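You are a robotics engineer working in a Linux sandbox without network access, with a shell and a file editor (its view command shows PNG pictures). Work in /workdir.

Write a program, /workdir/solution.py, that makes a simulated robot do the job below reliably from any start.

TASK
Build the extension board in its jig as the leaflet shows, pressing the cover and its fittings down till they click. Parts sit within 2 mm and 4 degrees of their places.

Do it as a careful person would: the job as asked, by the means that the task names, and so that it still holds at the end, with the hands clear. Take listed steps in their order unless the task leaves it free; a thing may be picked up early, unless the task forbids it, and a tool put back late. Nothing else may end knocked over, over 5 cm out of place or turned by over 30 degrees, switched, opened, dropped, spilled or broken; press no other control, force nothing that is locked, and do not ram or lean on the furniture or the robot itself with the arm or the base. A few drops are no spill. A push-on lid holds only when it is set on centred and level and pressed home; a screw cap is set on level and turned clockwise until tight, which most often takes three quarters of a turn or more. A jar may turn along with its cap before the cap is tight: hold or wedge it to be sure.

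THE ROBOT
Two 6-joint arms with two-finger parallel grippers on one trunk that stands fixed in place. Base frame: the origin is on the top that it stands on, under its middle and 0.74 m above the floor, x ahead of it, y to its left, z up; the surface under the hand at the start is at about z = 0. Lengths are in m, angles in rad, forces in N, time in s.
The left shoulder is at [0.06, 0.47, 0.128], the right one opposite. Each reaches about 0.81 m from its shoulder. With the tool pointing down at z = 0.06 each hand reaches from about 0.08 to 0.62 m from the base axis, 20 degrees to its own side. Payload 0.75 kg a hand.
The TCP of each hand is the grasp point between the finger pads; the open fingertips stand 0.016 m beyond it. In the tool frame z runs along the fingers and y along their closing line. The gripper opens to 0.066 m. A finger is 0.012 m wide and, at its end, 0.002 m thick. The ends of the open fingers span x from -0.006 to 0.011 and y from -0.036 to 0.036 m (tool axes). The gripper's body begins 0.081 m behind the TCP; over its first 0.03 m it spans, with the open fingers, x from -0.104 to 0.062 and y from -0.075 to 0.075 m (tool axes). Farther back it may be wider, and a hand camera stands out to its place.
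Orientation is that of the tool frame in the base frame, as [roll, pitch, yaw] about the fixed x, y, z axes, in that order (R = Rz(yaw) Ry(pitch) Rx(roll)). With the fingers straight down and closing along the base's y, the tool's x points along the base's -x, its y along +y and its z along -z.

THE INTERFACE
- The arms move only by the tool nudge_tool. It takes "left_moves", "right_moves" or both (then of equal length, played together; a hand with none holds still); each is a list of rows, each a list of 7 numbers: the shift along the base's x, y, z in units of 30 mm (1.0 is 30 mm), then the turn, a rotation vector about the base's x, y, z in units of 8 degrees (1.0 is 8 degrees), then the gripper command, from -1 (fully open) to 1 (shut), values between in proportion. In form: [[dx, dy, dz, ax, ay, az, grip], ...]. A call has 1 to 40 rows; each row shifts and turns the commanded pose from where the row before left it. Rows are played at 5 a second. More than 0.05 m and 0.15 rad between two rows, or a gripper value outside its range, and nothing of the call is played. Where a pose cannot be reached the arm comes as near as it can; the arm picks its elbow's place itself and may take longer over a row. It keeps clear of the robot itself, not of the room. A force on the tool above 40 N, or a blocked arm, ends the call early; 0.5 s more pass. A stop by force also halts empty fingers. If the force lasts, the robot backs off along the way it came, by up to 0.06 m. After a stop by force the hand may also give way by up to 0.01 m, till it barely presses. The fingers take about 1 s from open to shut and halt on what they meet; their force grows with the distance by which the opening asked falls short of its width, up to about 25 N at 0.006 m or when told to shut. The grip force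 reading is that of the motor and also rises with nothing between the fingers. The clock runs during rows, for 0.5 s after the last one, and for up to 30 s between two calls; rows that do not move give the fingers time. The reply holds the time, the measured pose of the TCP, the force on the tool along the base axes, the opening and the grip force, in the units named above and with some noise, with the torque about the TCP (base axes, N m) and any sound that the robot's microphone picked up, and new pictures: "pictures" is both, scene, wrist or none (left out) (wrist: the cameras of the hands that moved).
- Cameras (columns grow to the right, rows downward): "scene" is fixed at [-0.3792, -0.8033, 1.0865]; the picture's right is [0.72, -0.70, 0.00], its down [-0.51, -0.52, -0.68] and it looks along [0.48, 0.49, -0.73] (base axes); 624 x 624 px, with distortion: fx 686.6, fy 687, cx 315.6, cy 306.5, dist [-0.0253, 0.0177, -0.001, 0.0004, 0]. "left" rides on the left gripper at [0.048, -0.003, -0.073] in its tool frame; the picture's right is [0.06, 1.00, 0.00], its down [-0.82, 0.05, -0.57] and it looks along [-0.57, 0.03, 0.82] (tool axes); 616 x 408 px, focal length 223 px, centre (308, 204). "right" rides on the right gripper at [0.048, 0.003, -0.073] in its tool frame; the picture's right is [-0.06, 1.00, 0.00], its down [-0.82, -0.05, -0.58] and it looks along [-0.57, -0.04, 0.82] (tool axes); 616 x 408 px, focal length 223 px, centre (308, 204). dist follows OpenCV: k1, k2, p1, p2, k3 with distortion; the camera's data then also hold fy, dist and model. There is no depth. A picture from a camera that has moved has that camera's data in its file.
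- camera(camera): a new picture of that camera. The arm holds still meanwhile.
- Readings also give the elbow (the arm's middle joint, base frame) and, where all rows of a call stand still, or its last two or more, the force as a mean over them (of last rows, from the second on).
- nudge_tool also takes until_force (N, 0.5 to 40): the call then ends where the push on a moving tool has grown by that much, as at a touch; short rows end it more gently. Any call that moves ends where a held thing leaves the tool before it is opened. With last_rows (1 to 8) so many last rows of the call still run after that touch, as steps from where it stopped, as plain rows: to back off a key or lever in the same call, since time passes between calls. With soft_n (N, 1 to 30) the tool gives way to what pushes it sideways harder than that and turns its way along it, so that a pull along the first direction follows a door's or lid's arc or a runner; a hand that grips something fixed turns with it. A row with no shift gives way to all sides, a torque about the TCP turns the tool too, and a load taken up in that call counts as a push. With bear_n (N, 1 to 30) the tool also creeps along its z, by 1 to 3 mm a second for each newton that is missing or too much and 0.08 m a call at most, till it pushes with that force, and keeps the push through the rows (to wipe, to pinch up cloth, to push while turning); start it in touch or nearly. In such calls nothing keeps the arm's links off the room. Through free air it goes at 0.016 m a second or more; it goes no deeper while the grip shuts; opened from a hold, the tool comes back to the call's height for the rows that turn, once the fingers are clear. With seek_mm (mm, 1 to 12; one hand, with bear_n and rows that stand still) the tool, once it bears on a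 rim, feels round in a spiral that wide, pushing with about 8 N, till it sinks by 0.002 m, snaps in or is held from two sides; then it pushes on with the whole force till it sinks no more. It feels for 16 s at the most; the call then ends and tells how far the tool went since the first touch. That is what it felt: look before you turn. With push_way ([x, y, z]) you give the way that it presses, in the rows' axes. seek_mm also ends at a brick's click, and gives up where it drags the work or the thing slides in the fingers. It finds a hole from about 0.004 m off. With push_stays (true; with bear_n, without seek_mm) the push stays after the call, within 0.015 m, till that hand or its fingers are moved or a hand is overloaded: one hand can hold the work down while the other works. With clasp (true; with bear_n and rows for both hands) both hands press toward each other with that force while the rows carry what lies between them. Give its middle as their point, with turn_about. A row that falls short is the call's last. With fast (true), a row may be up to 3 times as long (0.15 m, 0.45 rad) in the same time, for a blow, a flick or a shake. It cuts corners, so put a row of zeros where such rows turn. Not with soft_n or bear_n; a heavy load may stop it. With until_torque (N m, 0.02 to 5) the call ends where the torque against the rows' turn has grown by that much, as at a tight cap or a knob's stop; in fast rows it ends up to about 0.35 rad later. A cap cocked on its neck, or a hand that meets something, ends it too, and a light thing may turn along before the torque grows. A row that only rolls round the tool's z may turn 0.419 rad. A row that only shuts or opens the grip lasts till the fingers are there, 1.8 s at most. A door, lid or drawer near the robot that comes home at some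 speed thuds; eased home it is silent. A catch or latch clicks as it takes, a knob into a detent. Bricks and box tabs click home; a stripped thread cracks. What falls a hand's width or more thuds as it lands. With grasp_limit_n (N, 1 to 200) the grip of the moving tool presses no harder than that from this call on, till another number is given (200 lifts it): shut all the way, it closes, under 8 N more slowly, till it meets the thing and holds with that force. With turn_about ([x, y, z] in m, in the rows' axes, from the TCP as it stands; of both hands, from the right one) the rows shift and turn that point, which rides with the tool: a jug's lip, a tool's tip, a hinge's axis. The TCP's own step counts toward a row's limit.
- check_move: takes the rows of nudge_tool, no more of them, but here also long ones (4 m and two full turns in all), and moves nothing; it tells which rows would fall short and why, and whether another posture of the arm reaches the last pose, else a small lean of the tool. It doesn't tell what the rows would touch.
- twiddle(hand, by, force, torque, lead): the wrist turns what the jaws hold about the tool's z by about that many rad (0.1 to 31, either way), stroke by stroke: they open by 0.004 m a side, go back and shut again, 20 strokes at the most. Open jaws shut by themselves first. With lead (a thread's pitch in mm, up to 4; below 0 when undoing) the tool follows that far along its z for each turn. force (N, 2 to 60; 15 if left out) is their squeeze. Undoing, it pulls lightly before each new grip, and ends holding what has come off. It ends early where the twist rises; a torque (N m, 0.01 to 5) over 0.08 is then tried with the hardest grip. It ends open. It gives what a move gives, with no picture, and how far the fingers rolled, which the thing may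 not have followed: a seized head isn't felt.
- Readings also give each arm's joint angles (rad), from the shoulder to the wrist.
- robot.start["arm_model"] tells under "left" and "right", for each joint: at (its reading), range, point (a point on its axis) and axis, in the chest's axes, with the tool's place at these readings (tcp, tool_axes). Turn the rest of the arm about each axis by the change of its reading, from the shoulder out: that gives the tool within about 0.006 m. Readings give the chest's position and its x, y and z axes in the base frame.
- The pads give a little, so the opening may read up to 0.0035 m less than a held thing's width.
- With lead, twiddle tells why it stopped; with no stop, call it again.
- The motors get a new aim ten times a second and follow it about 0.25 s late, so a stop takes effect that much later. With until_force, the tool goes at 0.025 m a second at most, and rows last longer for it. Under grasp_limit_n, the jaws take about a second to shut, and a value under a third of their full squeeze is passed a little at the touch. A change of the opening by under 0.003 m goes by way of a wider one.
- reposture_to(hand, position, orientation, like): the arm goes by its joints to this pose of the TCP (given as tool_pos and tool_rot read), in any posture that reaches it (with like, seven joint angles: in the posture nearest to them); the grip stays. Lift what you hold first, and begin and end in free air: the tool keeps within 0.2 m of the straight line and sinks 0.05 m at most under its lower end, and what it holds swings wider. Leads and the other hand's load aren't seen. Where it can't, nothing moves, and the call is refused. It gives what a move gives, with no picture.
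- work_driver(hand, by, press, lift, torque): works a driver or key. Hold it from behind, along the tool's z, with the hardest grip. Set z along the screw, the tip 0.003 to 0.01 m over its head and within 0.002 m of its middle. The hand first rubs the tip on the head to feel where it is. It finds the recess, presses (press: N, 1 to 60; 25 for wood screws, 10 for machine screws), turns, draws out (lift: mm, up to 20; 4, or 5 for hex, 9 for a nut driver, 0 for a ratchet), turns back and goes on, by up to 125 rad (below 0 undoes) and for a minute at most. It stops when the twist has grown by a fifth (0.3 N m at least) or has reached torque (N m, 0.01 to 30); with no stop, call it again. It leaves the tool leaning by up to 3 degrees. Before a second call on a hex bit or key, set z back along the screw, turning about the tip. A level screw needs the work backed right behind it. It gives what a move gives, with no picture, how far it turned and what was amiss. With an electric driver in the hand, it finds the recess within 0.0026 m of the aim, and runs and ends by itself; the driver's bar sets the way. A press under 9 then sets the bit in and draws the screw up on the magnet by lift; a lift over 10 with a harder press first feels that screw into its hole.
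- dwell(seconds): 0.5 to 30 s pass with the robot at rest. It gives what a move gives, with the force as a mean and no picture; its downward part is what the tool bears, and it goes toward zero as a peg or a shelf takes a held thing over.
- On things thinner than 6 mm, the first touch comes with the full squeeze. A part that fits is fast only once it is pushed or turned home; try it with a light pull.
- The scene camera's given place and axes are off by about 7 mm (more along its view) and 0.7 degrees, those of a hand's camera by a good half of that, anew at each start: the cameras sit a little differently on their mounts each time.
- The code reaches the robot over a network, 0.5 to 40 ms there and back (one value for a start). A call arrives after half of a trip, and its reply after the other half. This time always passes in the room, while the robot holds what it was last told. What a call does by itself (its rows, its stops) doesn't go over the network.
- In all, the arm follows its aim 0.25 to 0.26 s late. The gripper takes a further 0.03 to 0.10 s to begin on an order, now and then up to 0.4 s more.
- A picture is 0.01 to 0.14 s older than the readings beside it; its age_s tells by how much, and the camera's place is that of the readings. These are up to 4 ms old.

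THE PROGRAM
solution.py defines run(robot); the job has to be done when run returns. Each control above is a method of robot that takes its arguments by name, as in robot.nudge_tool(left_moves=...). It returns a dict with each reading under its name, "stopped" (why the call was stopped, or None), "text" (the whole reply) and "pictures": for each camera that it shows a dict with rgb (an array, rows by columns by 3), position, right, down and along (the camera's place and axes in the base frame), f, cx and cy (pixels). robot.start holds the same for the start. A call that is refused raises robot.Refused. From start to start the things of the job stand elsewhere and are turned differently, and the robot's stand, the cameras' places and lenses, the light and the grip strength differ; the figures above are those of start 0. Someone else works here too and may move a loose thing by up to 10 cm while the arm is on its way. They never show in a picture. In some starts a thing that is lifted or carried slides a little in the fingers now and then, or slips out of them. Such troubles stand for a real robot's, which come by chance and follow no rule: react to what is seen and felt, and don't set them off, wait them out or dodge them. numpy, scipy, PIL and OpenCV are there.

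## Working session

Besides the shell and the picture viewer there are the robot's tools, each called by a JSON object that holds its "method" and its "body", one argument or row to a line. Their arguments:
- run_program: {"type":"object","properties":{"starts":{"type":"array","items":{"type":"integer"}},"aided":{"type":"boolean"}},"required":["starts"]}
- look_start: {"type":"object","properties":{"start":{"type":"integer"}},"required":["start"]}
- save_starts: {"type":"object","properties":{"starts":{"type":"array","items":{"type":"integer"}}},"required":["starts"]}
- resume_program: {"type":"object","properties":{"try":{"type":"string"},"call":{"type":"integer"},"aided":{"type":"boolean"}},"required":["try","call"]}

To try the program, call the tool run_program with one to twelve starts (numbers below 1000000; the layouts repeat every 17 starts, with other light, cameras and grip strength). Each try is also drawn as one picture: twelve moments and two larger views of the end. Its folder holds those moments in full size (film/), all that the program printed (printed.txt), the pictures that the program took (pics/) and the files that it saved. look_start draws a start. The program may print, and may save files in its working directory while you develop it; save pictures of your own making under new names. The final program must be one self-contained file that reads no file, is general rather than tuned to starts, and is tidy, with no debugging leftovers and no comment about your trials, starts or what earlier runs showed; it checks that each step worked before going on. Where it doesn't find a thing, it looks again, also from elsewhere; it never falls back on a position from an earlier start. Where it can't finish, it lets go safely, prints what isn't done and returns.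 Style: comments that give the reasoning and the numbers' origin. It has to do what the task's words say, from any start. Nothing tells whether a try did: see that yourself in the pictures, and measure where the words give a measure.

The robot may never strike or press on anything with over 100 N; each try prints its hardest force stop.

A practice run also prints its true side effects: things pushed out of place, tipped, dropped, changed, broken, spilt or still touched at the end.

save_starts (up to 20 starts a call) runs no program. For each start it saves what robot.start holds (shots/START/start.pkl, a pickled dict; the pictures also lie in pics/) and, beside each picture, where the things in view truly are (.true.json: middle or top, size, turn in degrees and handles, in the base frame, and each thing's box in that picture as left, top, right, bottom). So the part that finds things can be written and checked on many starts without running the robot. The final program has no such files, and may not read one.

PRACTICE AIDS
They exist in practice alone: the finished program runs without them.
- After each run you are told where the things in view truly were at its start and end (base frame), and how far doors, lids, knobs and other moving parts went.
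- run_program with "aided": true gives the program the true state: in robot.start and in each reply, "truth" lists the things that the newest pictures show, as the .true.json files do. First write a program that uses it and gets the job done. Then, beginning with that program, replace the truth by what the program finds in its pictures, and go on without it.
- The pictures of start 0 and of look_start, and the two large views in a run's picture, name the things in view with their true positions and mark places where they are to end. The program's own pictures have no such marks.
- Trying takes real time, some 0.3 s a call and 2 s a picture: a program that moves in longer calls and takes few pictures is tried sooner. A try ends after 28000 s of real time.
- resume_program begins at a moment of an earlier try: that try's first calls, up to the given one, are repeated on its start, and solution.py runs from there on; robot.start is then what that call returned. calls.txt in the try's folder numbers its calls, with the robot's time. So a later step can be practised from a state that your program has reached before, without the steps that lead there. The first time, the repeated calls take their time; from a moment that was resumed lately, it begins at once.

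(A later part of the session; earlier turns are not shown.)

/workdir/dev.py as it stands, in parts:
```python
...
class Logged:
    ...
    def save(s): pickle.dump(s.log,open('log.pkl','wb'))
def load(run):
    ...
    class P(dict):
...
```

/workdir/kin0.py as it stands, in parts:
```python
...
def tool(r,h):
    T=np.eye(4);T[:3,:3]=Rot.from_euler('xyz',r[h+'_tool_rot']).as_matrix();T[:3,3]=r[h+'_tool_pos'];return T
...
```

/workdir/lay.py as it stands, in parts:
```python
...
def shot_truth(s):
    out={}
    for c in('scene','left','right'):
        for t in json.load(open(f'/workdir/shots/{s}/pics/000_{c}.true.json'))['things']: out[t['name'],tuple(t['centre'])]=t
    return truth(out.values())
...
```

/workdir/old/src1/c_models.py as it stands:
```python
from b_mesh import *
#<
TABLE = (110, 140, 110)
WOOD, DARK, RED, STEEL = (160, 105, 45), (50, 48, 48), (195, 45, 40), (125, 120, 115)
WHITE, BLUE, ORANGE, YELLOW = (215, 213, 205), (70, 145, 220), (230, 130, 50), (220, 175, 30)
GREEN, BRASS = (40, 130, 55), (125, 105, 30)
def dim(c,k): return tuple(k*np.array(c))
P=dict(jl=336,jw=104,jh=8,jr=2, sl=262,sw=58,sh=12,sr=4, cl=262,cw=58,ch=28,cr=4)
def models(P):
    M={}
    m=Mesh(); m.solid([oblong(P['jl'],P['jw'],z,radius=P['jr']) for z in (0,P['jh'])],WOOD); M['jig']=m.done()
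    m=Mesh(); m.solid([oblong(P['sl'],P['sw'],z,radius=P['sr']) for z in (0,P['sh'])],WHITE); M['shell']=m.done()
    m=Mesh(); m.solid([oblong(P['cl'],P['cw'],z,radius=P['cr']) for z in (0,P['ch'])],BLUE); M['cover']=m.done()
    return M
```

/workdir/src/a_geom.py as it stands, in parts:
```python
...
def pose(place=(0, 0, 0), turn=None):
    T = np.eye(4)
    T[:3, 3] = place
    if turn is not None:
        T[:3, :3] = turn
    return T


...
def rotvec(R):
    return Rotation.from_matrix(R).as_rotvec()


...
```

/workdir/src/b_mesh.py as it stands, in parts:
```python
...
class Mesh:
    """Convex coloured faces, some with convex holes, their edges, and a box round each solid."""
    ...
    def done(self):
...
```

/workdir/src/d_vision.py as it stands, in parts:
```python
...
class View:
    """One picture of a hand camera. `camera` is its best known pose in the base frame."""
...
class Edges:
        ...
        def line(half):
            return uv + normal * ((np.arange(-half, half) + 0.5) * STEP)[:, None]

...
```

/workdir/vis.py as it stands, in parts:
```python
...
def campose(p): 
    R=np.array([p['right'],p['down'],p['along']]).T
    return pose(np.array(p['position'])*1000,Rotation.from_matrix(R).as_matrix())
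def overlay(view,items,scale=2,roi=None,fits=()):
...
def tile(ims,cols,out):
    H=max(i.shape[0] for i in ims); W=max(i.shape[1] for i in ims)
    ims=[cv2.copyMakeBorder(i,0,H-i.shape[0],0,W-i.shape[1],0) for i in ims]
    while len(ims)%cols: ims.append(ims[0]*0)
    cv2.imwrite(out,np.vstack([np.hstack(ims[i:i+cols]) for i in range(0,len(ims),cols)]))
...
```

View /workdir/v/a.png

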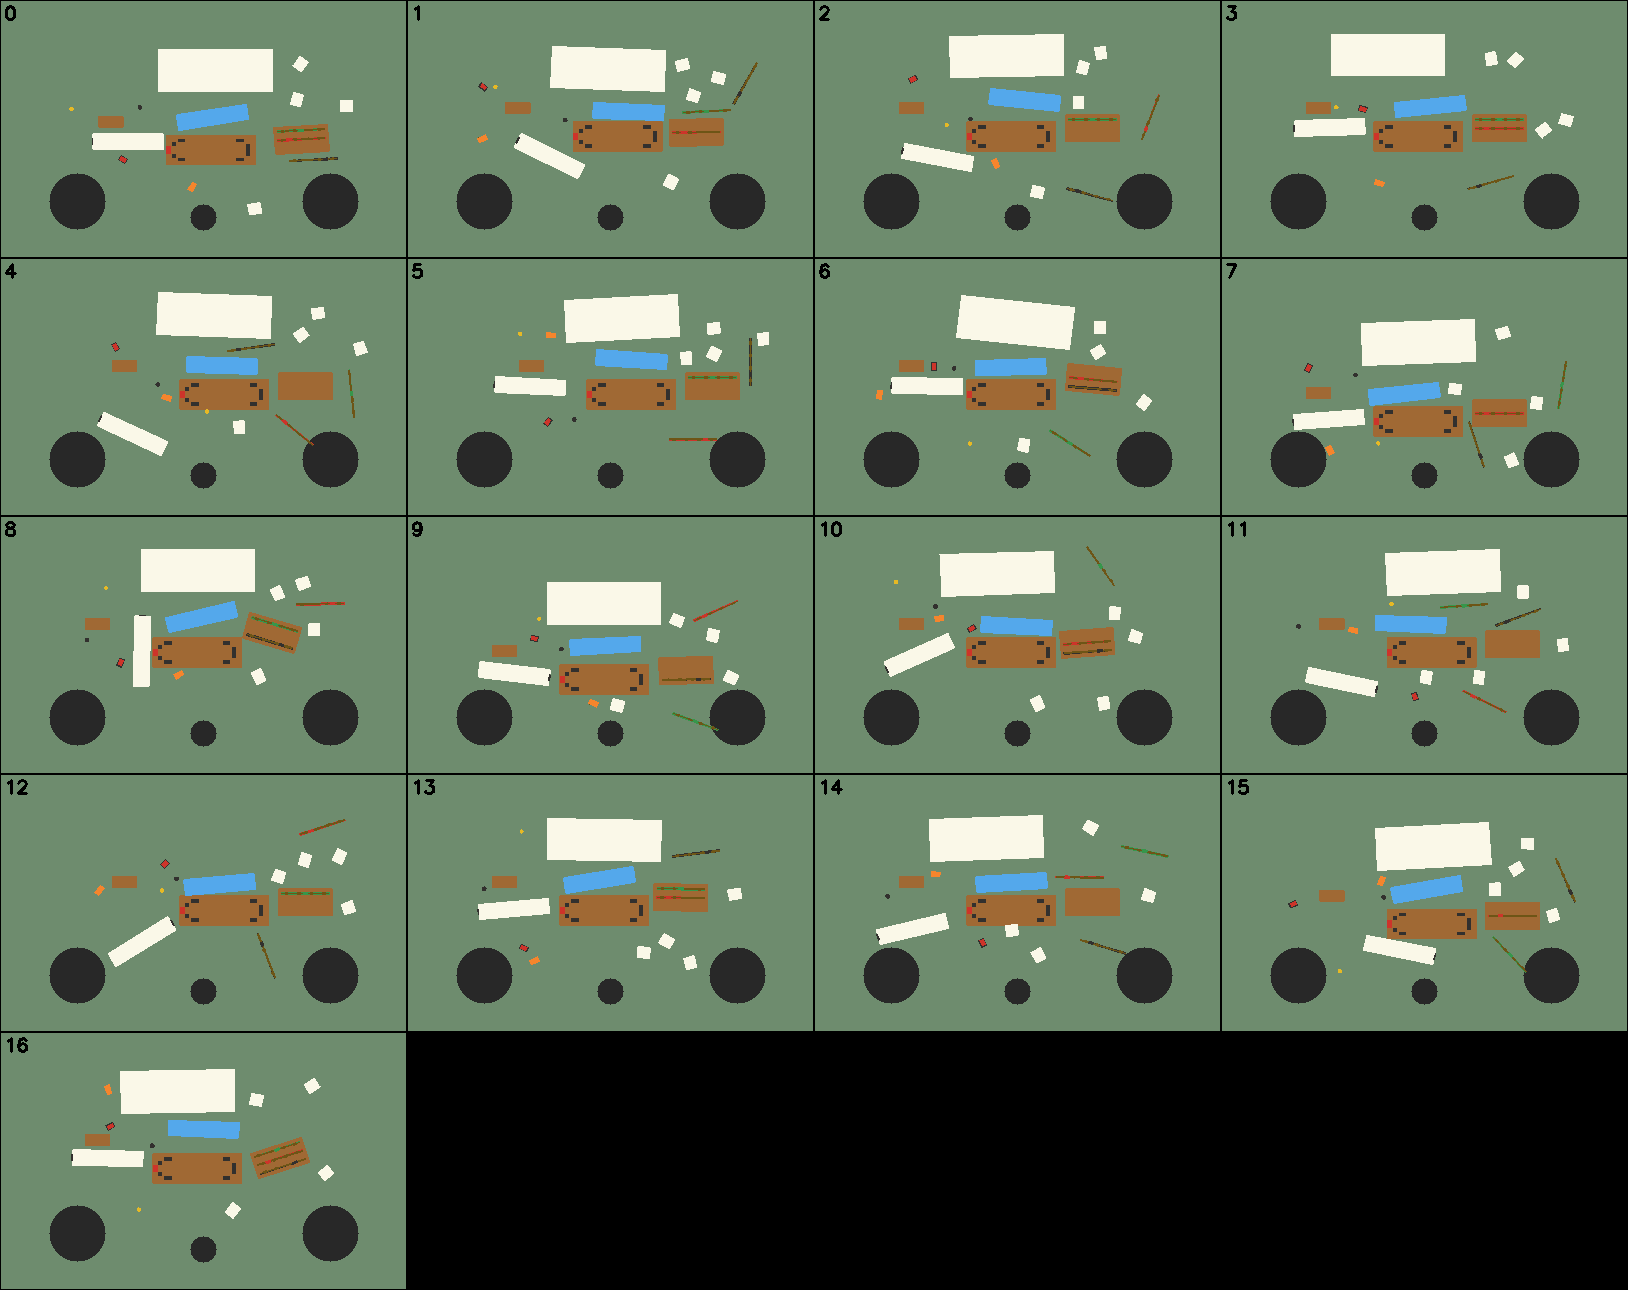

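```bash
cd /workdir; export OMP_NUM_THREADS=1 OPENBLAS_NUM_THREADS=1; cat > g1.py <<'E'
from vis import *
from lay import *
def toolpose(r,h): return pose(np.array(r[h+'_tool_pos'])*1000,Rotation.from_euler('xyz',r[h+'_tool_rot']).as_matrix())
L=dev.load('006_start0'); ims=[]
b=Mesh(); b.box(166,150,-111,-81,WHITE,-21); b.done()
for n,k,r,note in L:
    if note==('other',) and r.get('pictures'):
        p=r['pictures']['right']; v=View({**p,'rgb':p['rgb']},campose(p)); T=inv(v.camera)@toolpose(r,'left')
        v.rgb=255*(v.rgb/255)**.6
        ims.append(overlay(v,[(b,T)]+[(FINGERS[s],T@pose((0,s*33,0))) for s in(1,-1)],1.2))
tile(ims,2,'v/a.png')
for s in (4,14,7,2): print(s,[(k.name,T[:3,3].round()) for k,T in shot_truth(s) if k in(JIG,LENS,FUSE,SOCKET)])
E
python g1.py
```

```text
4 [('socket', array([ 178., -130.,    0.])), ('socket', array([ 521., -360.,    0.])), ('socket', array([ 471., -579.,    0.])), ('socket', array([ 601., -423.,    0.])), ('fuse holder', array([337., 171.,   0.])), ('pilot lens', array([237., -12.,   0.])), ('jig', array([300., -75.,   0.]))]
14 [('socket', array([226.,  23.,   0.])), ('socket', array([135., -75.,   0.])), ('socket', array([ 355., -484.,    0.])), ('socket', array([ 607., -269.,    0.])), ('fuse holder', array([353., 482.,   0.])), ('jig', array([300.,  25.,   0.]))]
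7 [('socket', array([ 528., -289.,    0.])), ('socket', array([  56., -321.,    0.])), ('socket', array([ 320., -111.,    0.])), ('socket', array([ 268., -414.,    0.])), ('fuse holder', array([372., 257.,   0.])), ('pilot lens', array([119., 173.,   0.])), ('jig', array([200.,  25.,   0.]))]
2 [('socket', array([ 94., -72.,   0.])), ('socket', array([ 425., -224.,    0.])), ('socket', array([ 610., -306.,    0.])), ('socket', array([ 555., -240.,    0.])), ('fuse holder', array([365., 176.,   0.])), ('pilot lens', array([343., 264.,   0.])), ('jig', array([300.,  25.,   0.]))]
```

View /workdir/v/a.png

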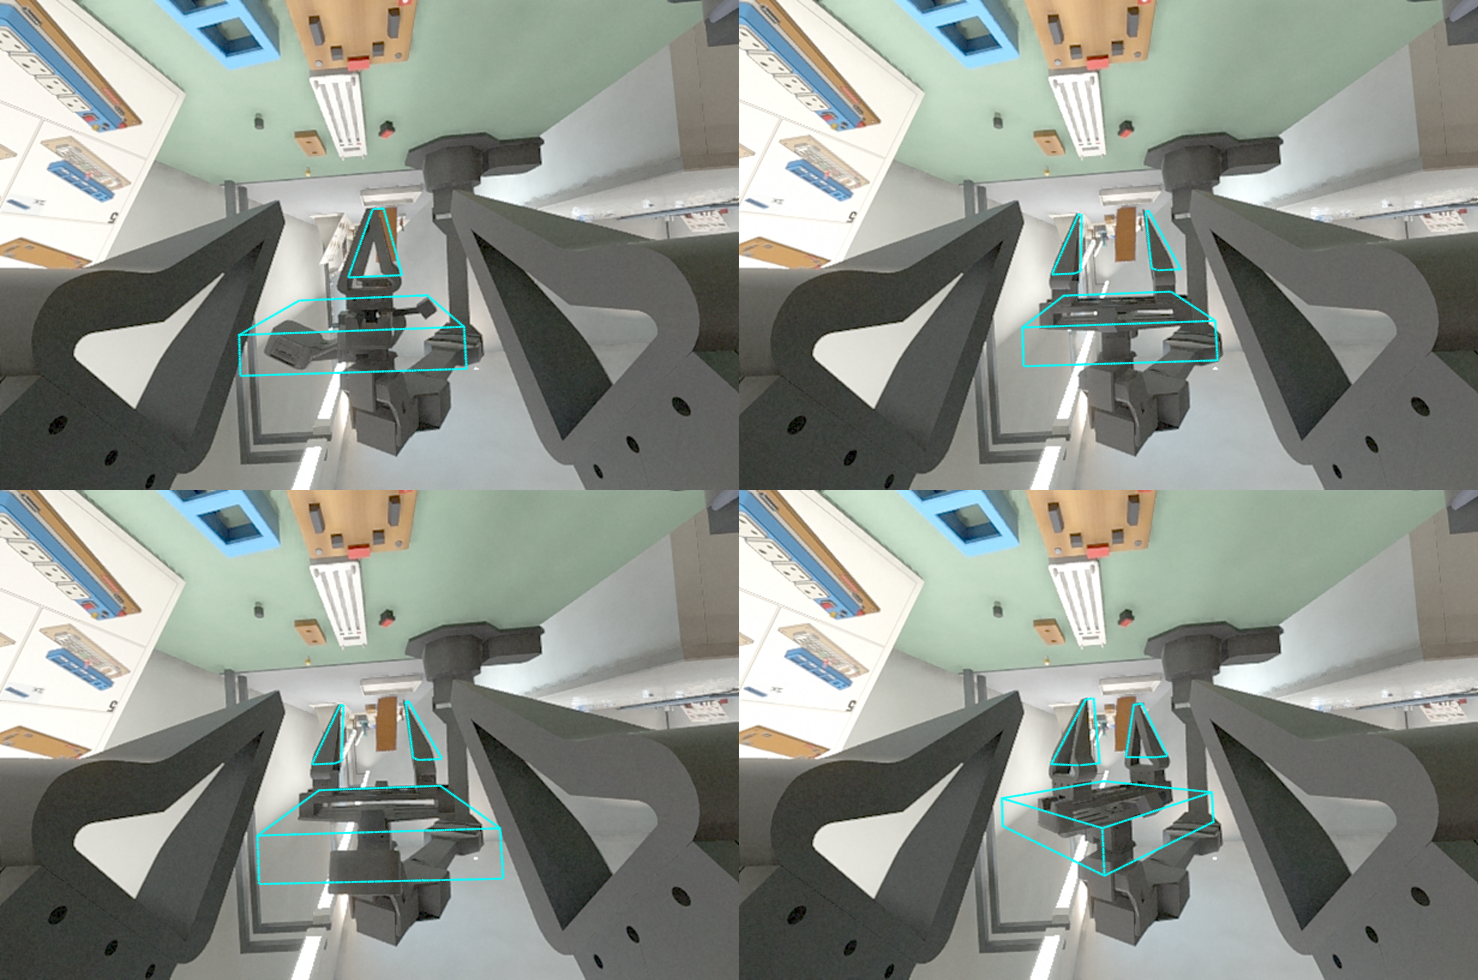

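```bash
cd /workdir; export OMP_NUM_THREADS=1 OPENBLAS_NUM_THREADS=1; cat > src/e_kinematics.py <<'E'
from d_vision import *
#<
# ---------------------------------------------------------------------------------------------
# Kinematics, with the lengths and ranges of robot.start["arm_model"]. Joint angles count from the
# upright arm, about the axes below, so that both arms share one model.
# ---------------------------------------------------------------------------------------------

X, Y, Z = np.eye(3)
UPPER_ARM, FOREARM, HAND = np.array([59.5, 0, 300]), 300, 199.7
CHAIN = ((Z, 0 * Z), (Y, UPPER_ARM), (Y, FOREARM * Z), (Z, 0 * Z), (Y, 0 * Z), (Z, HAND * Z))
# The true ranges less a margin for the sag. The wrist is kept bent, clear of its singular posture.
LOWEST = np.array([-2.9, -1.7, 0.4, -1.5, 0.15, -2.98])
HIGHEST = np.array([2.9, 1.15, 3.03, 1.5, 2.14, 2.98])
DOWN = np.diag([-1.0, 1, -1])  # fingers straight down, closing along y


def forward(shoulder, q, screws=None):
    """The tool's pose. A list given as `screws` receives each joint's twist in the base frame."""
    place, turn = shoulder, np.eye(3)
    for (axis, link), angle in zip(CHAIN, q):
        if screws is not None:
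            screws.append(np.r_[np.cross(place, turn @ axis), turn @ axis])
        turn = turn @ rot(axis * angle)
        place = place + turn @ link
    return pose(place, turn)


def inverse(shoulder, T):
    """The joint angles for a tool pose, elbow up. Out of reach, the elbow comes out straight."""
    x, y, height = T[:3, 3] - HAND * T[:3, 2] - shoulder
    upper, offset = np.linalg.norm(UPPER_ARM), np.arctan2(UPPER_ARM[0], UPPER_ARM[2])
    cosine = (x * x + y * y + height ** 2 - upper ** 2 - FOREARM ** 2) / (2 * upper * FOREARM)
    bend, waist = np.arccos(np.clip(cosine, -1, 1)), np.arctan2(y, x)
    lean = (np.arctan2(np.hypot(x, y), height)
            - np.arctan2(FOREARM * np.sin(bend), upper + FOREARM * np.cos(bend)))
    M = rot(-Y * (lean + bend)) @ rot(-Z * waist) @ T[:3, :3]
    return np.array([waist, lean - offset, bend + offset, np.arctan2(M[1, 2], M[0, 2]),
                     np.arccos(np.clip(M[2, 2], -1, 1)), np.arctan2(M[2, 1], -M[2, 0])])
E
cat > g2.py <<'E'
import sys; sys.path.insert(0,'src')
from e_kinematics import *
import dev
np.set_printoptions(precision=1,suppress=True,linewidth=200)
def toolpose(r,h): return pose(np.array(r[h+'_tool_pos'])*1000,Rotation.from_euler('xyz',r[h+'_tool_rot']).as_matrix())
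for run in('006_start0','006_start2','006_start7'):
  L=dev.load(run)
  for h,s in(('left',1),('right',-1)):
    S=np.array([60,470*s,128.]); D=[];prev=None;err=[]
    for i,(n,k,r,note) in enumerate(L):
        if h+'_tool_pos' not in r: continue
        q=inverse(S,toolpose(r,h)); err.append(q-np.delete(r[h+'_joint angles'],2)*[-s,1,1,-s,1,-s])
        if n=='reposture_to' and k['hand']==h:
            T=note[1].copy(); T[:3,3]*=1000; c=inverse(S,T); q2=inverse(S,toolpose(L[i+1][2],h)) if L[i+1][0]=='nudge_tool' and h+'_tool_pos' in L[i+1][2] else q
            D.append((q2,c-q2,np.sign(q-prev)*(abs(q-prev)>.03),q2-q))
        prev=q
    q,lag,sg,dd=[np.array(a) for a in zip(*D)]
    print(run,h,'ik err',np.std(err,0)*1000,'drift',dd.std(0)*1000)
    F=np.c_[np.sin(q[:,1]+.196),np.sin(q[:,1]+q[:,2]),np.sin(q[:,1]+q[:,2]+q[:,4])]
    for j in range(6):
        A=np.c_[sg[:,j],F[:,{1:0,2:1,4:2}.get(j,3):]]; ok=sg[:,j]!=0
        c=np.linalg.lstsq(A[ok],lag[ok,j]*1000,rcond=None)[0]; print('   ',j,c,'%.1f'%np.std(lag[ok,j]*1000-A[ok]@c),end='')
    print()
E
python g2.py
```

```text
006_start0 left ik err [0.8 0.9 1.  0.7 1.2 1.1] drift [0.5 1.6 2.1 1.5 2.3 2.5]
    0 [5.2] 1.7    1 [ 10.8 -18.3  -8.2  -3.5] 3.3    2 [  8.8 -10.8   2.3] 2.8    3 [1.2] 2.1    4 [ 2.5 -2.8] 3.4    5 [5.8] 3.2
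006_start0 right ik err [0.7 0.8 0.9 1.  1.1 1.1] drift [0.8 0.9 1.7 1.6 1.2 2.4]
    0 [3.4] 1.7    1 [  9.2 -15.5 -10.5  -2.5] 3.1    2 [ 7.1 -8.6  4.3] 3.2    3 [1.8] 3.0    4 [ 1.8 -2.1] 2.8    5 [6.6] 2.8
006_start2 left ik err [0.9 0.9 1.2 1.  1.1 1.1] drift [0.8 1.7 2.7 2.  2.1 2.6]
    0 [3.5] 1.7    1 [  9.5 -14.1 -10.7   0.3] 3.6    2 [  7.2 -10.2  -1.6] 2.8    3 [2.4] 1.6    4 [ 1.1 -7.5] 2.8    5 [6.2] 2.7
006_start2 right ik err [0.8 0.9 1.1 0.9 1.2 0.9] drift [0.6 1.2 2.1 1.1 1.7 2.1]
    0 [5.5] 1.6    1 [ 11.8 -17.4  -8.8  -8.6] 2.6    2 [  8.8 -10.3  -2.7] 3.3    3 [1.7] 2.1    4 [ 1.5 -7.2] 3.0    5 [4.9] 2.8
006_start7 left ik err [0.9 0.8 0.9 0.8 1.1 1. ] drift [0.9 1.  1.9 1.8 1.9 1.7]
    0 [5.] 2.2    1 [  9.7 -14.6 -10.7 -10.1] 3.6    2 [  6.5 -10.2   0.8] 2.6    3 [2.1] 2.1    4 [ 0.8 -6. ] 2.5    5 [5.9] 2.8
006_start7 right ik err [0.8 0.8 0.9 0.9 1.  1.2] drift [1.  1.5 2.2 2.  2.7 2. ]
    0 [4.8] 2.2    1 [  9.  -17.4  -9.   -7. ] 2.8    2 [  7.7 -10.1  -1.3] 2.3    3 [1.3] 2.3    4 [ 0.5 -5.5] 3.0    5 [5.9] 2.9
```

```bash
cd /workdir; export OMP_NUM_THREADS=1 OPENBLAS_NUM_THREADS=1; cat > g3.py <<'E'
import sys; sys.path.insert(0,'/workdir/src'); sys.path.insert(0,'/workdir')
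from e_kinematics import *
from dev import Logged
PLAY=np.array([4.5,10,7.7,1.5,1.5,5.5])/1000
def sag(q):
    u,f,h=np.sin(np.cumsum(q[[1,2,4]])+[.2,0,0]); return -np.array([0,16*u+9.5*f+5*h,10*f+3*h,0,5*h,0])/1000
class Arm:
    def __init__(s,robot,hand):
        s.robot,s.hand=robot,hand; s.shoulder=np.array([60,470*(1 if hand=='left' else -1),128.]); s.slack=np.zeros(6); s.read(robot.start)
    def read(s,r):
        s.tool=pose(np.array(r[s.hand+'_tool_pos'])*1000,Rotation.from_euler('xyz',r[s.hand+'_tool_rot']).as_matrix()); s.q=inverse(s.shoulder,s.tool); s.reply=r
    def send(s,aims,rest=1,**o):
        rows=[]; c=forward(s.shoulder,s.q+sag(s.q)+s.slack0)
        for a in aims:
            a=forward(s.shoulder,a); rows.append([*(a[:3,3]-c[:3,3])/30,*rotvec(a[:3,:3]@c[:3,:3].T)/(8*DEG),-1]); c=a
        rows+=[[0]*6+[-1]]*rest
        s.read(s.robot.nudge_tool(**{s.hand+'_moves':np.array(rows).tolist()},pictures='none',**o))
    def follow(s,path,rest=1,dead=.0005,gain=1):
        aims=[];q=s.q;s.slack0=s.slack
        for g in path:
            s.slack=np.where(abs(g-q)>dead,np.sign(g-q)*PLAY*gain,s.slack); aims.append(g+sag(g)+s.slack); q=g
        s.send(aims,rest)
    def joint(s,g,**k):
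        n=int(np.ceil(max(np.linalg.norm(forward(s.shoulder,g)[:3,3]-s.tool[:3,3])/20,abs(g-s.q).max()/.06,1)))
        s.follow([s.q+(g-s.q)*t for t in np.arange(1,n+1)/n],**k)
def run(robot):
    robot=Logged(robot); rng=np.random.default_rng(1)
    try:
        A=Arm(robot,'right'); B=Arm(robot,'left')
        B.joint(inverse(B.shoulder,pose((300,400,200),DOWN)))
        for trial in range(24):
            G=pose((rng.uniform(200,330),rng.uniform(-250,-20),110),rot(Z*rng.uniform(-.6,.6))@DOWN)
            robot.note=('far',trial,G)
            A.joint(inverse(A.shoulder,pose((0,0,40))@G))
            mode=trial%3
            for k,z in enumerate((15,8,4,2,0,0,0,0,0,0)):
                g=pose((0,0,z))@G; robot.note=('near',trial,mode,k,g)
                A.joint(inverse(A.shoulder,g),rest=(0,1,2)[mode],gain=.85)
        robot.note=('still',)
        for k in range(8): A.slack0=A.slack; A.send([],2)
        robot.note=('dwell',)
        for k in range(4): robot.dwell(seconds=1)
        robot.note=('cam',); robot.camera(camera='right')
    finally: robot.save()
E
cat > solution.py <<'E'
import sys; sys.path.insert(0,'/workdir')
from g3 import run
E
```

```text
(no output)
```

{"method": "run_program", "body": {
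  "starts": [0],
  "aided": true
}}

```text
start 0: the program ran to its end; ended at 307 s after 278 calls; force stops 0; side effects: none; picture: runs/007_start0/film.png
truly, at the start (base frame, m): white lower shell middle [0.281, 0.282, 0.011], turned -90.0 degrees; red contact strip middle [0.29, -0.361, 0.017], turned -87.0 degrees; green contact strip middle [0.323, -0.359, 0.017], turned -87.0 degrees; black contact strip middle [0.214, -0.405, 0.012], turned -87.0 degrees; terminal block middle [0.113, 0.043, 0.01], turned 57.0 degrees; blue cover middle [0.371, -0.031, 0.014], turned 99.0 degrees; socket insert middle [0.413, -0.527, 0.01], turned 1.0 degrees; socket insert middle [0.033, -0.188, 0.01], turned 9.0 degrees; socket insert middle [0.436, -0.344, 0.01], turned -104.0 degrees; socket insert middle [0.568, -0.358, 0.01], turned -127.0 degrees; switch module middle [0.214, 0.3, 0.011], turned -31.0 degrees; fuse holder middle [0.408, 0.237, 0.011], turned 43.0 degrees; pilot lens middle [0.401, 0.491, 0.01], turned -99.0 degrees; strip stand middle [0.29, -0.361, 0.006], turned -87.0 degrees; leaflet middle [0.565, -0.043, 0.133], turned -90.0 degrees; small parts stand middle [0.355, 0.345, 0.007], turned -90.0 degrees
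truly, at the end (base frame, m): white lower shell middle [0.281, 0.282, 0.011], turned -90.0 degrees; red contact strip middle [0.29, -0.361, 0.017], turned -87.0 degrees; green contact strip middle [0.323, -0.359, 0.017], turned -87.0 degrees; black contact strip middle [0.214, -0.405, 0.012], turned -87.0 degrees; terminal block middle [0.113, 0.043, 0.01], turned 57.0 degrees; blue cover middle [0.371, -0.031, 0.014], turned 99.0 degrees; socket insert middle [0.413, -0.527, 0.01], turned 1.0 degrees; socket insert middle [0.033, -0.188, 0.01], turned 9.0 degrees; socket insert middle [0.436, -0.344, 0.01], turned -104.0 degrees; socket insert middle [0.568, -0.358, 0.01], turned -127.0 degrees; switch module middle [0.214, 0.3, 0.011], turned -31.0 degrees; fuse holder middle [0.408, 0.237, 0.011], turned 43.0 degrees; pilot lens middle [0.401, 0.491, 0.01], turned -99.0 degrees; strip stand middle [0.29, -0.361, 0.006], turned -87.0 degrees; small parts stand middle [0.355, 0.345, 0.007], turned -90.0 degrees; leaflet middle [0.565, -0.043, 0.133], turned -90.0 degrees
```

```bash
cd /workdir; export OMP_NUM_THREADS=1 OPENBLAS_NUM_THREADS=1; cat > g4.py <<'E'
import sys; sys.path.insert(0,'src')
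from g3 import *
import dev
np.set_printoptions(precision=1,suppress=True,linewidth=200)
def toolpose(r,h): return pose(np.array(r[h+'_tool_pos'])*1000,Rotation.from_euler('xyz',r[h+'_tool_rot']).as_matrix())
L=dev.load(sys.argv[1]); S=np.array([60,-470,128.]); E={}
for n,k,r,note in L:
    if note and note[0]=='near':
        T=toolpose(r,'right'); g=note[4]
        E.setdefault((note[2],note[3]),[]).append(np.r_[T[:3,3]-g[:3,3],rotvec(T[:3,:3]@g[:3,:3].T)/DEG,1000*(inverse(S,T)-inverse(S,g))])
    elif note and note[0] in('still','dwell'): print(note,(inverse(S,toolpose(r,'right'))-inverse(S,g))*1000)
for k in sorted(E): print(k,np.sqrt(np.mean(np.square(E[k]),0)))
print(np.array([E[1,k][2] for k in range(10)])); print(L[-1][2].keys(), L[20][2]['text'])
E
python g4.py 007_start0
```

```text
('still',) [ 0.2  0.6 -2.3 -0.4  2.1  1.6]
('still',) [ 0.2  1.  -3.  -0.4  2.5  1.6]
('still',) [-0.   1.1 -3.5 -0.4  2.9  1.4]
('still',) [-0.8  0.5 -2.9  1.2  1.2 -0. ]
('still',) [-1.   0.8 -3.2  1.2  1.3 -0.2]
('still',) [ 0.3  0.2 -3.5 -0.3  0.7  1.7]
('still',) [ 0.3  0.6 -4.  -0.3  0.9  3.7]
('still',) [ 0.1  0.7 -4.5 -0.3  1.3  3.5]
('dwell',) [-0.2  1.1 -5.1 -0.3  1.4  3.1]
('dwell',) [-0.2  1.6 -5.7 -0.3  1.5  3.1]
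('dwell',) [-1.2  2.2 -5.4 -0.3  0.7  2.2]
('dwell',) [-1.4  2.4 -5.7 -0.3  0.7  2. ]
(0, 0) [0.9 0.8 1.3 0.2 0.2 0.2 3.  3.3 3.6 2.7 3.1 2.3]
(0, 1) [0.6 0.5 0.5 0.1 0.3 0.1 3.1 2.5 3.6 5.3 3.8 4. ]
(0, 2) [0.6 0.6 0.5 0.1 0.2 0.2 2.3 2.1 3.1 3.7 4.7 3.2]
(0, 3) [0.6 0.7 1.1 0.1 0.2 0.1 2.4 1.7 4.1 3.3 4.5 3.3]
(0, 4) [0.8 0.6 1.1 0.1 0.2 0.2 1.5 2.2 3.5 3.4 3.5 4. ]
(0, 5) [0.5 0.7 0.9 0.2 0.2 0.2 2.2 2.3 3.  3.5 2.6 3.1]
(0, 6) [0.6 0.5 0.6 0.2 0.3 0.2 3.5 2.2 4.1 5.  4.9 3.9]
(0, 7) [0.5 0.6 0.5 0.2 0.1 0.1 2.  1.6 1.6 2.7 3.1 3.7]
(0, 8) [0.7 0.6 1.  0.2 0.1 0.2 1.9 2.5 2.9 2.1 3.6 4.2]
(0, 9) [0.5 0.5 0.7 0.2 0.1 0.1 1.8 1.7 3.2 3.1 4.1 4. ]
(1, 0) [0.6 0.8 1.2 0.2 0.1 0.2 1.2 3.  5.2 1.  4.  4.1]
(1, 1) [0.4 0.4 0.6 0.1 0.1 0.1 0.9 2.7 4.1 1.7 3.8 2.6]
(1, 2) [0.7 0.4 1.3 0.3 0.2 0.1 1.3 3.1 3.3 3.2 4.9 3. ]
(1, 3) [0.8 0.8 0.8 0.2 0.2 0.2 2.1 3.3 2.5 2.9 4.3 3.7]
(1, 4) [0.8 0.7 1.1 0.2 0.1 0.1 2.3 1.8 3.5 2.8 4.1 4.1]
(1, 5) [0.5 0.6 0.6 0.2 0.2 0.1 1.5 2.2 3.7 4.2 5.  3.5]
(1, 6) [0.5 0.6 0.5 0.2 0.1 0.1 1.7 2.5 2.3 2.8 3.6 2.3]
(1, 7) [0.4 0.7 0.8 0.2 0.1 0.1 1.2 1.8 2.7 2.6 2.9 2.3]
(1, 8) [0.5 0.4 0.8 0.2 0.2 0.2 1.6 1.8 3.7 4.1 3.8 3.6]
(1, 9) [0.6 0.6 1.2 0.1 0.2 0.1 2.3 1.  3.3 3.9 4.5 4.6]
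(2, 0) [0.9 1.1 1.4 0.2 0.1 0.2 3.4 4.  5.9 2.5 5.5 5. ]
(2, 1) [0.5 0.2 0.5 0.1 0.1 0.2 1.5 2.  3.  2.4 3.  3.3]
(2, 2) [0.6 0.6 1.1 0.1 0.2 0.2 3.2 1.1 3.2 3.6 3.7 3.2]
(2, 3) [0.9 0.3 0.6 0.2 0.1 0.2 2.1 2.3 3.  2.3 4.4 2.9]
(2, 4) [0.4 0.3 0.9 0.1 0.1 0.1 1.7 1.7 1.5 2.5 1.9 2.1]
(2, 5) [0.6 0.5 0.8 0.1 0.2 0.2 2.4 1.9 1.8 2.7 3.4 3.3]
(2, 6) [0.5 0.7 0.6 0.2 0.2 0.2 1.9 2.  1.2 2.2 3.7 3.3]
(2, 7) [0.6 0.8 1.5 0.2 0.2 0.1 1.2 2.2 3.7 1.8 3.5 2.9]
(2, 8) [0.7 0.8 0.7 0.2 0.1 0.1 2.3 1.3 2.  2.4 4.1 2.7]
(2, 9) [0.5 0.8 0.8 0.2 0.2 0.2 1.  1.9 3.2 2.2 3.7 2.3]
[[-0.6  0.6  1.   0.4 -0.2  0.2  1.7 -5.3  3.6  0.7 -6.6 -1.2]
 [ 0.1 -0.1  0.4  0.1  0.  -0.1 -1.2 -1.  -0.1  1.5  0.3 -0.4]
 [ 0.1 -0.5  0.3 -0.2 -0.  -0.1  0.2  0.7 -2.  -2.3  4.8  3.3]
 [-0.2  0.4 -0.3  0.   0.1  0.  -0.4  1.8 -1.4  2.5  0.5 -2. ]
 [-0.8 -1.  -0.6 -0.2  0.1  0.   0.2 -0.4  2.7  0.6  2.  -0.7]
 [ 1.   0.3  0.2 -0.1 -0.4  0.   1.6  1.6 -2.9 -7.3  0.5  3.5]
 [ 0.   0.3 -0.2  0.2  0.1 -0.1 -1.4  0.1  0.6  3.4 -2.4 -1.3]
 [-0.4 -0.3  0.2  0.   0.1  0.  -0.8 -0.9  0.5  2.5  1.4 -2.4]
 [-0.2  0.2  0.3 -0.1 -0.3  0.   3.1 -0.6 -0.3 -4.9  0.   4.1]
 [ 0.1  0.2  0.1  0.2  0.3 -0.1 -3.2  0.1 -0.4  6.3 -0.6 -4.2]]
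dict_keys(['stopped', 'text', 'taken', 'truth', 'pictures']) time: 26.6
left_tool_pos: [0.3008, 0.4014, 0.1995]
left_tool_rot: [3.14, 0.005, 3.138]
left_contact_force: [4.1, -0.5, 2.1]
left_torque: [0.0, 0.09, 0.03]
left_finger_gap: 0.0661
left_grasp_force: 0.0
left_joint angles: [0.279, -0.356, 0.0, 2.03, -0.003, 1.464, 0.276]
left_elbow: [0.0131, 0.4828, 0.43]
right_tool_pos: [0.3236, -0.1783, 0.1099]
right_tool_rot: [3.14, -0.004, 3.049]
right_contact_force: [4.1, 5.7, 0.0]
right_torque: [-0.13, 0.04, -0.06]
right_finger_gap: 0.0661
right_grasp_force: 0.2
right_joint angles: [0.834, 0.178, 0.0, 1.744, 0.003, 1.22, 0.925]
right_elbow: [0.1349, -0.3869, 0.413]
right joints allow a turn about the tool's z of: [2.094, -3.84]
chest position: [0.0001, -0.0002, 0.128]
chest axes: [[1.0, 0.0, 0.0], [0.0, 1.0, 0.0], [0.0, 0.0, 1.0]]
```

```bash
cd /workdir; export OMP_NUM_THREADS=1 OPENBLAS_NUM_THREADS=1; cat > solution.py <<'E'
import sys; sys.path.insert(0,'/workdir')
from g3 import *
def run(robot):
    robot=Logged(robot)
    try:
        A=Arm(robot,'right'); B=Arm(robot,'left')
        B.joint(inverse(B.shoulder,pose((300,400,200),DOWN)))
        G=inverse(A.shoulder,pose((250,-50,110),DOWN))
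        A.joint(G-.04); A.joint(G); A.slack0=A.slack
        for j in (None,0,2,'all'):
            for k in range(30):
                d=np.zeros(6) if j is None else np.ones(6)*.0005 if j=='all' else np.eye(6)[j]*.0005
                robot.note=(j,k); A.send([A.q+sag(A.q)+A.slack+d],0)
        for k in range(10):
            robot.note=('long',k); robot.dwell(seconds=5)
    finally: robot.save()
E
```

```text
(no output)
```

{"method": "run_program", "body": {
  "starts": [0],
  "aided": true
}}

```text
start 0: the program ran to its end; ended at 153 s after 133 calls; force stops 0; side effects: none; picture: runs/008_start0/film.png
truly, at the start (base frame, m): white lower shell middle [0.281, 0.282, 0.011], turned -90.0 degrees; red contact strip middle [0.29, -0.361, 0.017], turned -87.0 degrees; green contact strip middle [0.323, -0.359, 0.017], turned -87.0 degrees; black contact strip middle [0.214, -0.405, 0.012], turned -87.0 degrees; terminal block middle [0.113, 0.043, 0.01], turned 57.0 degrees; blue cover middle [0.371, -0.031, 0.014], turned 99.0 degrees; socket insert middle [0.413, -0.527, 0.01], turned 1.0 degrees; socket insert middle [0.033, -0.188, 0.01], turned 9.0 degrees; socket insert middle [0.436, -0.344, 0.01], turned -104.0 degrees; socket insert middle [0.568, -0.358, 0.01], turned -127.0 degrees; switch module middle [0.214, 0.3, 0.011], turned -31.0 degrees; fuse holder middle [0.408, 0.237, 0.011], turned 43.0 degrees; pilot lens middle [0.401, 0.491, 0.01], turned -99.0 degrees; strip stand middle [0.29, -0.361, 0.006], turned -87.0 degrees; leaflet middle [0.565, -0.043, 0.133], turned -90.0 degrees; small parts stand middle [0.355, 0.345, 0.007], turned -90.0 degrees
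truly, at the end (base frame, m): white lower shell middle [0.281, 0.282, 0.011], turned -90.0 degrees; red contact strip middle [0.29, -0.361, 0.017], turned -87.0 degrees; green contact strip middle [0.323, -0.359, 0.017], turned -87.0 degrees; black contact strip middle [0.214, -0.405, 0.012], turned -87.0 degrees; terminal block middle [0.113, 0.043, 0.01], turned 57.0 degrees; blue cover middle [0.371, -0.031, 0.014], turned 99.0 degrees; socket insert middle [0.413, -0.527, 0.01], turned 1.0 degrees; socket insert middle [0.033, -0.188, 0.01], turned 9.0 degrees; socket insert middle [0.436, -0.344, 0.01], turned -104.0 degrees; socket insert middle [0.568, -0.358, 0.01], turned -127.0 degrees; switch module middle [0.214, 0.3, 0.011], turned -31.0 degrees; fuse holder middle [0.408, 0.237, 0.011], turned 43.0 degrees; pilot lens middle [0.401, 0.491, 0.01], turned -99.0 degrees; small parts stand middle [0.355, 0.345, 0.007], turned -90.0 degrees; strip stand middle [0.29, -0.361, 0.006], turned -87.0 degrees; leaflet middle [0.565, -0.043, 0.133], turned -90.0 degrees
```

```bash
cd /workdir; export OMP_NUM_THREADS=1 OPENBLAS_NUM_THREADS=1; cat > g4.py <<'E'
import sys; sys.path.insert(0,'src')
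from g3 import *
import dev
def toolpose(r,h): return pose(np.array(r[h+'_tool_pos'])*1000,Rotation.from_euler('xyz',r[h+'_tool_rot']).as_matrix())
L=dev.load(sys.argv[1]); S=np.array([60,-470,128.]); Q=np.array([inverse(S,toolpose(r,'right')) for n,k,r,note in L if note])
Q=(Q-Q[0])*1000; im=np.full((720,1320,3),255,np.uint8)
for j in range(6):
    y=lambda v:int(120*j+95-v*3)
    for v in np.arange(-3,13)*2.4: cv2.line(im,(0,y(v)),(1320,y(v)),(225,225,225) if v else (150,150,150))
    cv2.polylines(im,[np.array([[10*i+5,y(v)] for i,v in enumerate(Q[:,j])])],False,(200,0,0),2)
for i in(30,60,90,120): cv2.line(im,(10*i,0),(10*i,720),(0,0,255))
cv2.imwrite('v/a.png',im)
E
python g4.py 008_start0
```

```text
(no output)
```

View /workdir/v/a.png

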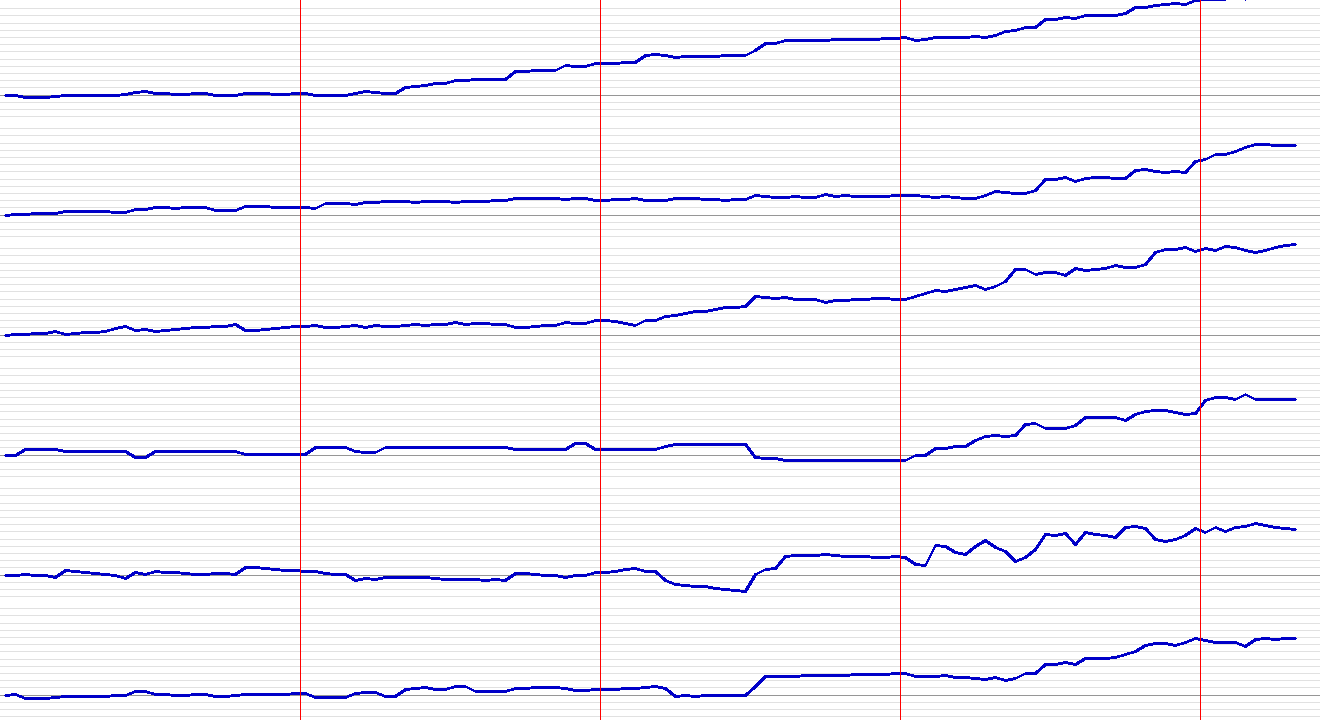

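```bash
cd /workdir; export OMP_NUM_THREADS=1 OPENBLAS_NUM_THREADS=1; cat > g2.py <<'E'
import sys; sys.path.insert(0,'src')
from g3 import *
import dev
np.set_printoptions(precision=2,suppress=True,linewidth=200)
def toolpose(r,h): return pose(np.array(r[h+'_tool_pos'])*1000,Rotation.from_euler('xyz',r[h+'_tool_rot']).as_matrix())
for run in('006_start0','006_start2','006_start7'):
  L=dev.load(run)
  for h,s in(('left',1),('right',-1)):
    S=np.array([60,470*s,128.]); D=[]
    for i,(n,k,r,note) in enumerate(L):
        if n=='reposture_to' and k['hand']==h and h+'_tool_pos' in r and L[i+1][0]=='nudge_tool' and h+'_mean force' in L[i+1][2]:
            r=L[i+1][2]; T=note[1].copy(); T[:3,3]*=1000; c=inverse(S,T); q=inverse(S,toolpose(r,h)); sc=[]; P=forward(S,q,sc); sc=np.array(sc)
            F=np.array(r[h+'_contact_force']); M=np.array(r[h+'_torque'])*1000+np.cross(P[:3,3],F)
            D.append((c-q-sag(q),sc@np.r_[F,M]/1000))
    lag,tau=[np.array(a) for a in zip(*D)]
    lag-=lag.mean(0); m=tau.mean(0); tau=tau-m
    print(run,h,'K',-tau.std(0)/lag.std(0),'corr',(lag*tau).mean(0)/lag.std(0)/tau.std(0),'fric',np.median(abs(tau),0),'mean',m)
E
python g2.py
```

```text
006_start0 left K [ -75.99  -52.37 -259.68  -69.32 -417.05  -13.57] corr [-0.7   0.56 -0.91 -0.06  0.4  -0.88] fric [0.23 0.34 2.12 0.11 1.36 0.08] mean [ 0.03  0.24  0.16 -0.01  0.11  0.01]
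006_start0 right K [ -82.1   -67.34 -296.11  -47.3  -504.7   -13.33] corr [-0.32  0.38 -0.83 -0.16 -0.13 -0.86] fric [0.18 0.36 2.01 0.09 1.31 0.09] mean [-0.    0.28  0.33 -0.    0.25 -0.  ]
006_start2 left K [ -77.79  -72.27 -307.43  -54.44 -512.48  -14.28] corr [-0.46  0.47 -0.89 -0.22  0.15 -0.89] fric [0.19 0.61 2.15 0.12 1.35 0.09] mean [0.06 0.39 0.19 0.03 0.08 0.01]
006_start2 right K [ -63.22  -64.11 -283.11  -67.47 -522.81  -14.22] corr [-0.58  0.54 -0.93 -0.15  0.35 -0.84] fric [0.31 0.51 2.6  0.11 1.7  0.07] mean [-0.06  0.35  0.    0.01 -0.06 -0.  ]
006_start7 left K [ -50.21  -42.97 -312.89  -59.69 -529.86  -14.56] corr [-0.67  0.46 -0.88  0.02  0.3  -0.88] fric [0.22 0.3  2.1  0.09 1.51 0.09] mean [-0.04  0.28  0.1  -0.01  0.03  0.02]
006_start7 right K [ -65.    -82.13 -318.93  -67.12 -557.1   -14.85] corr [-0.59  0.35 -0.88 -0.08 -0.01 -0.91] fric [0.32 0.52 2.4  0.14 1.44 0.1 ] mean [ 0.    0.24  0.31  0.03  0.25 -0.  ]
```

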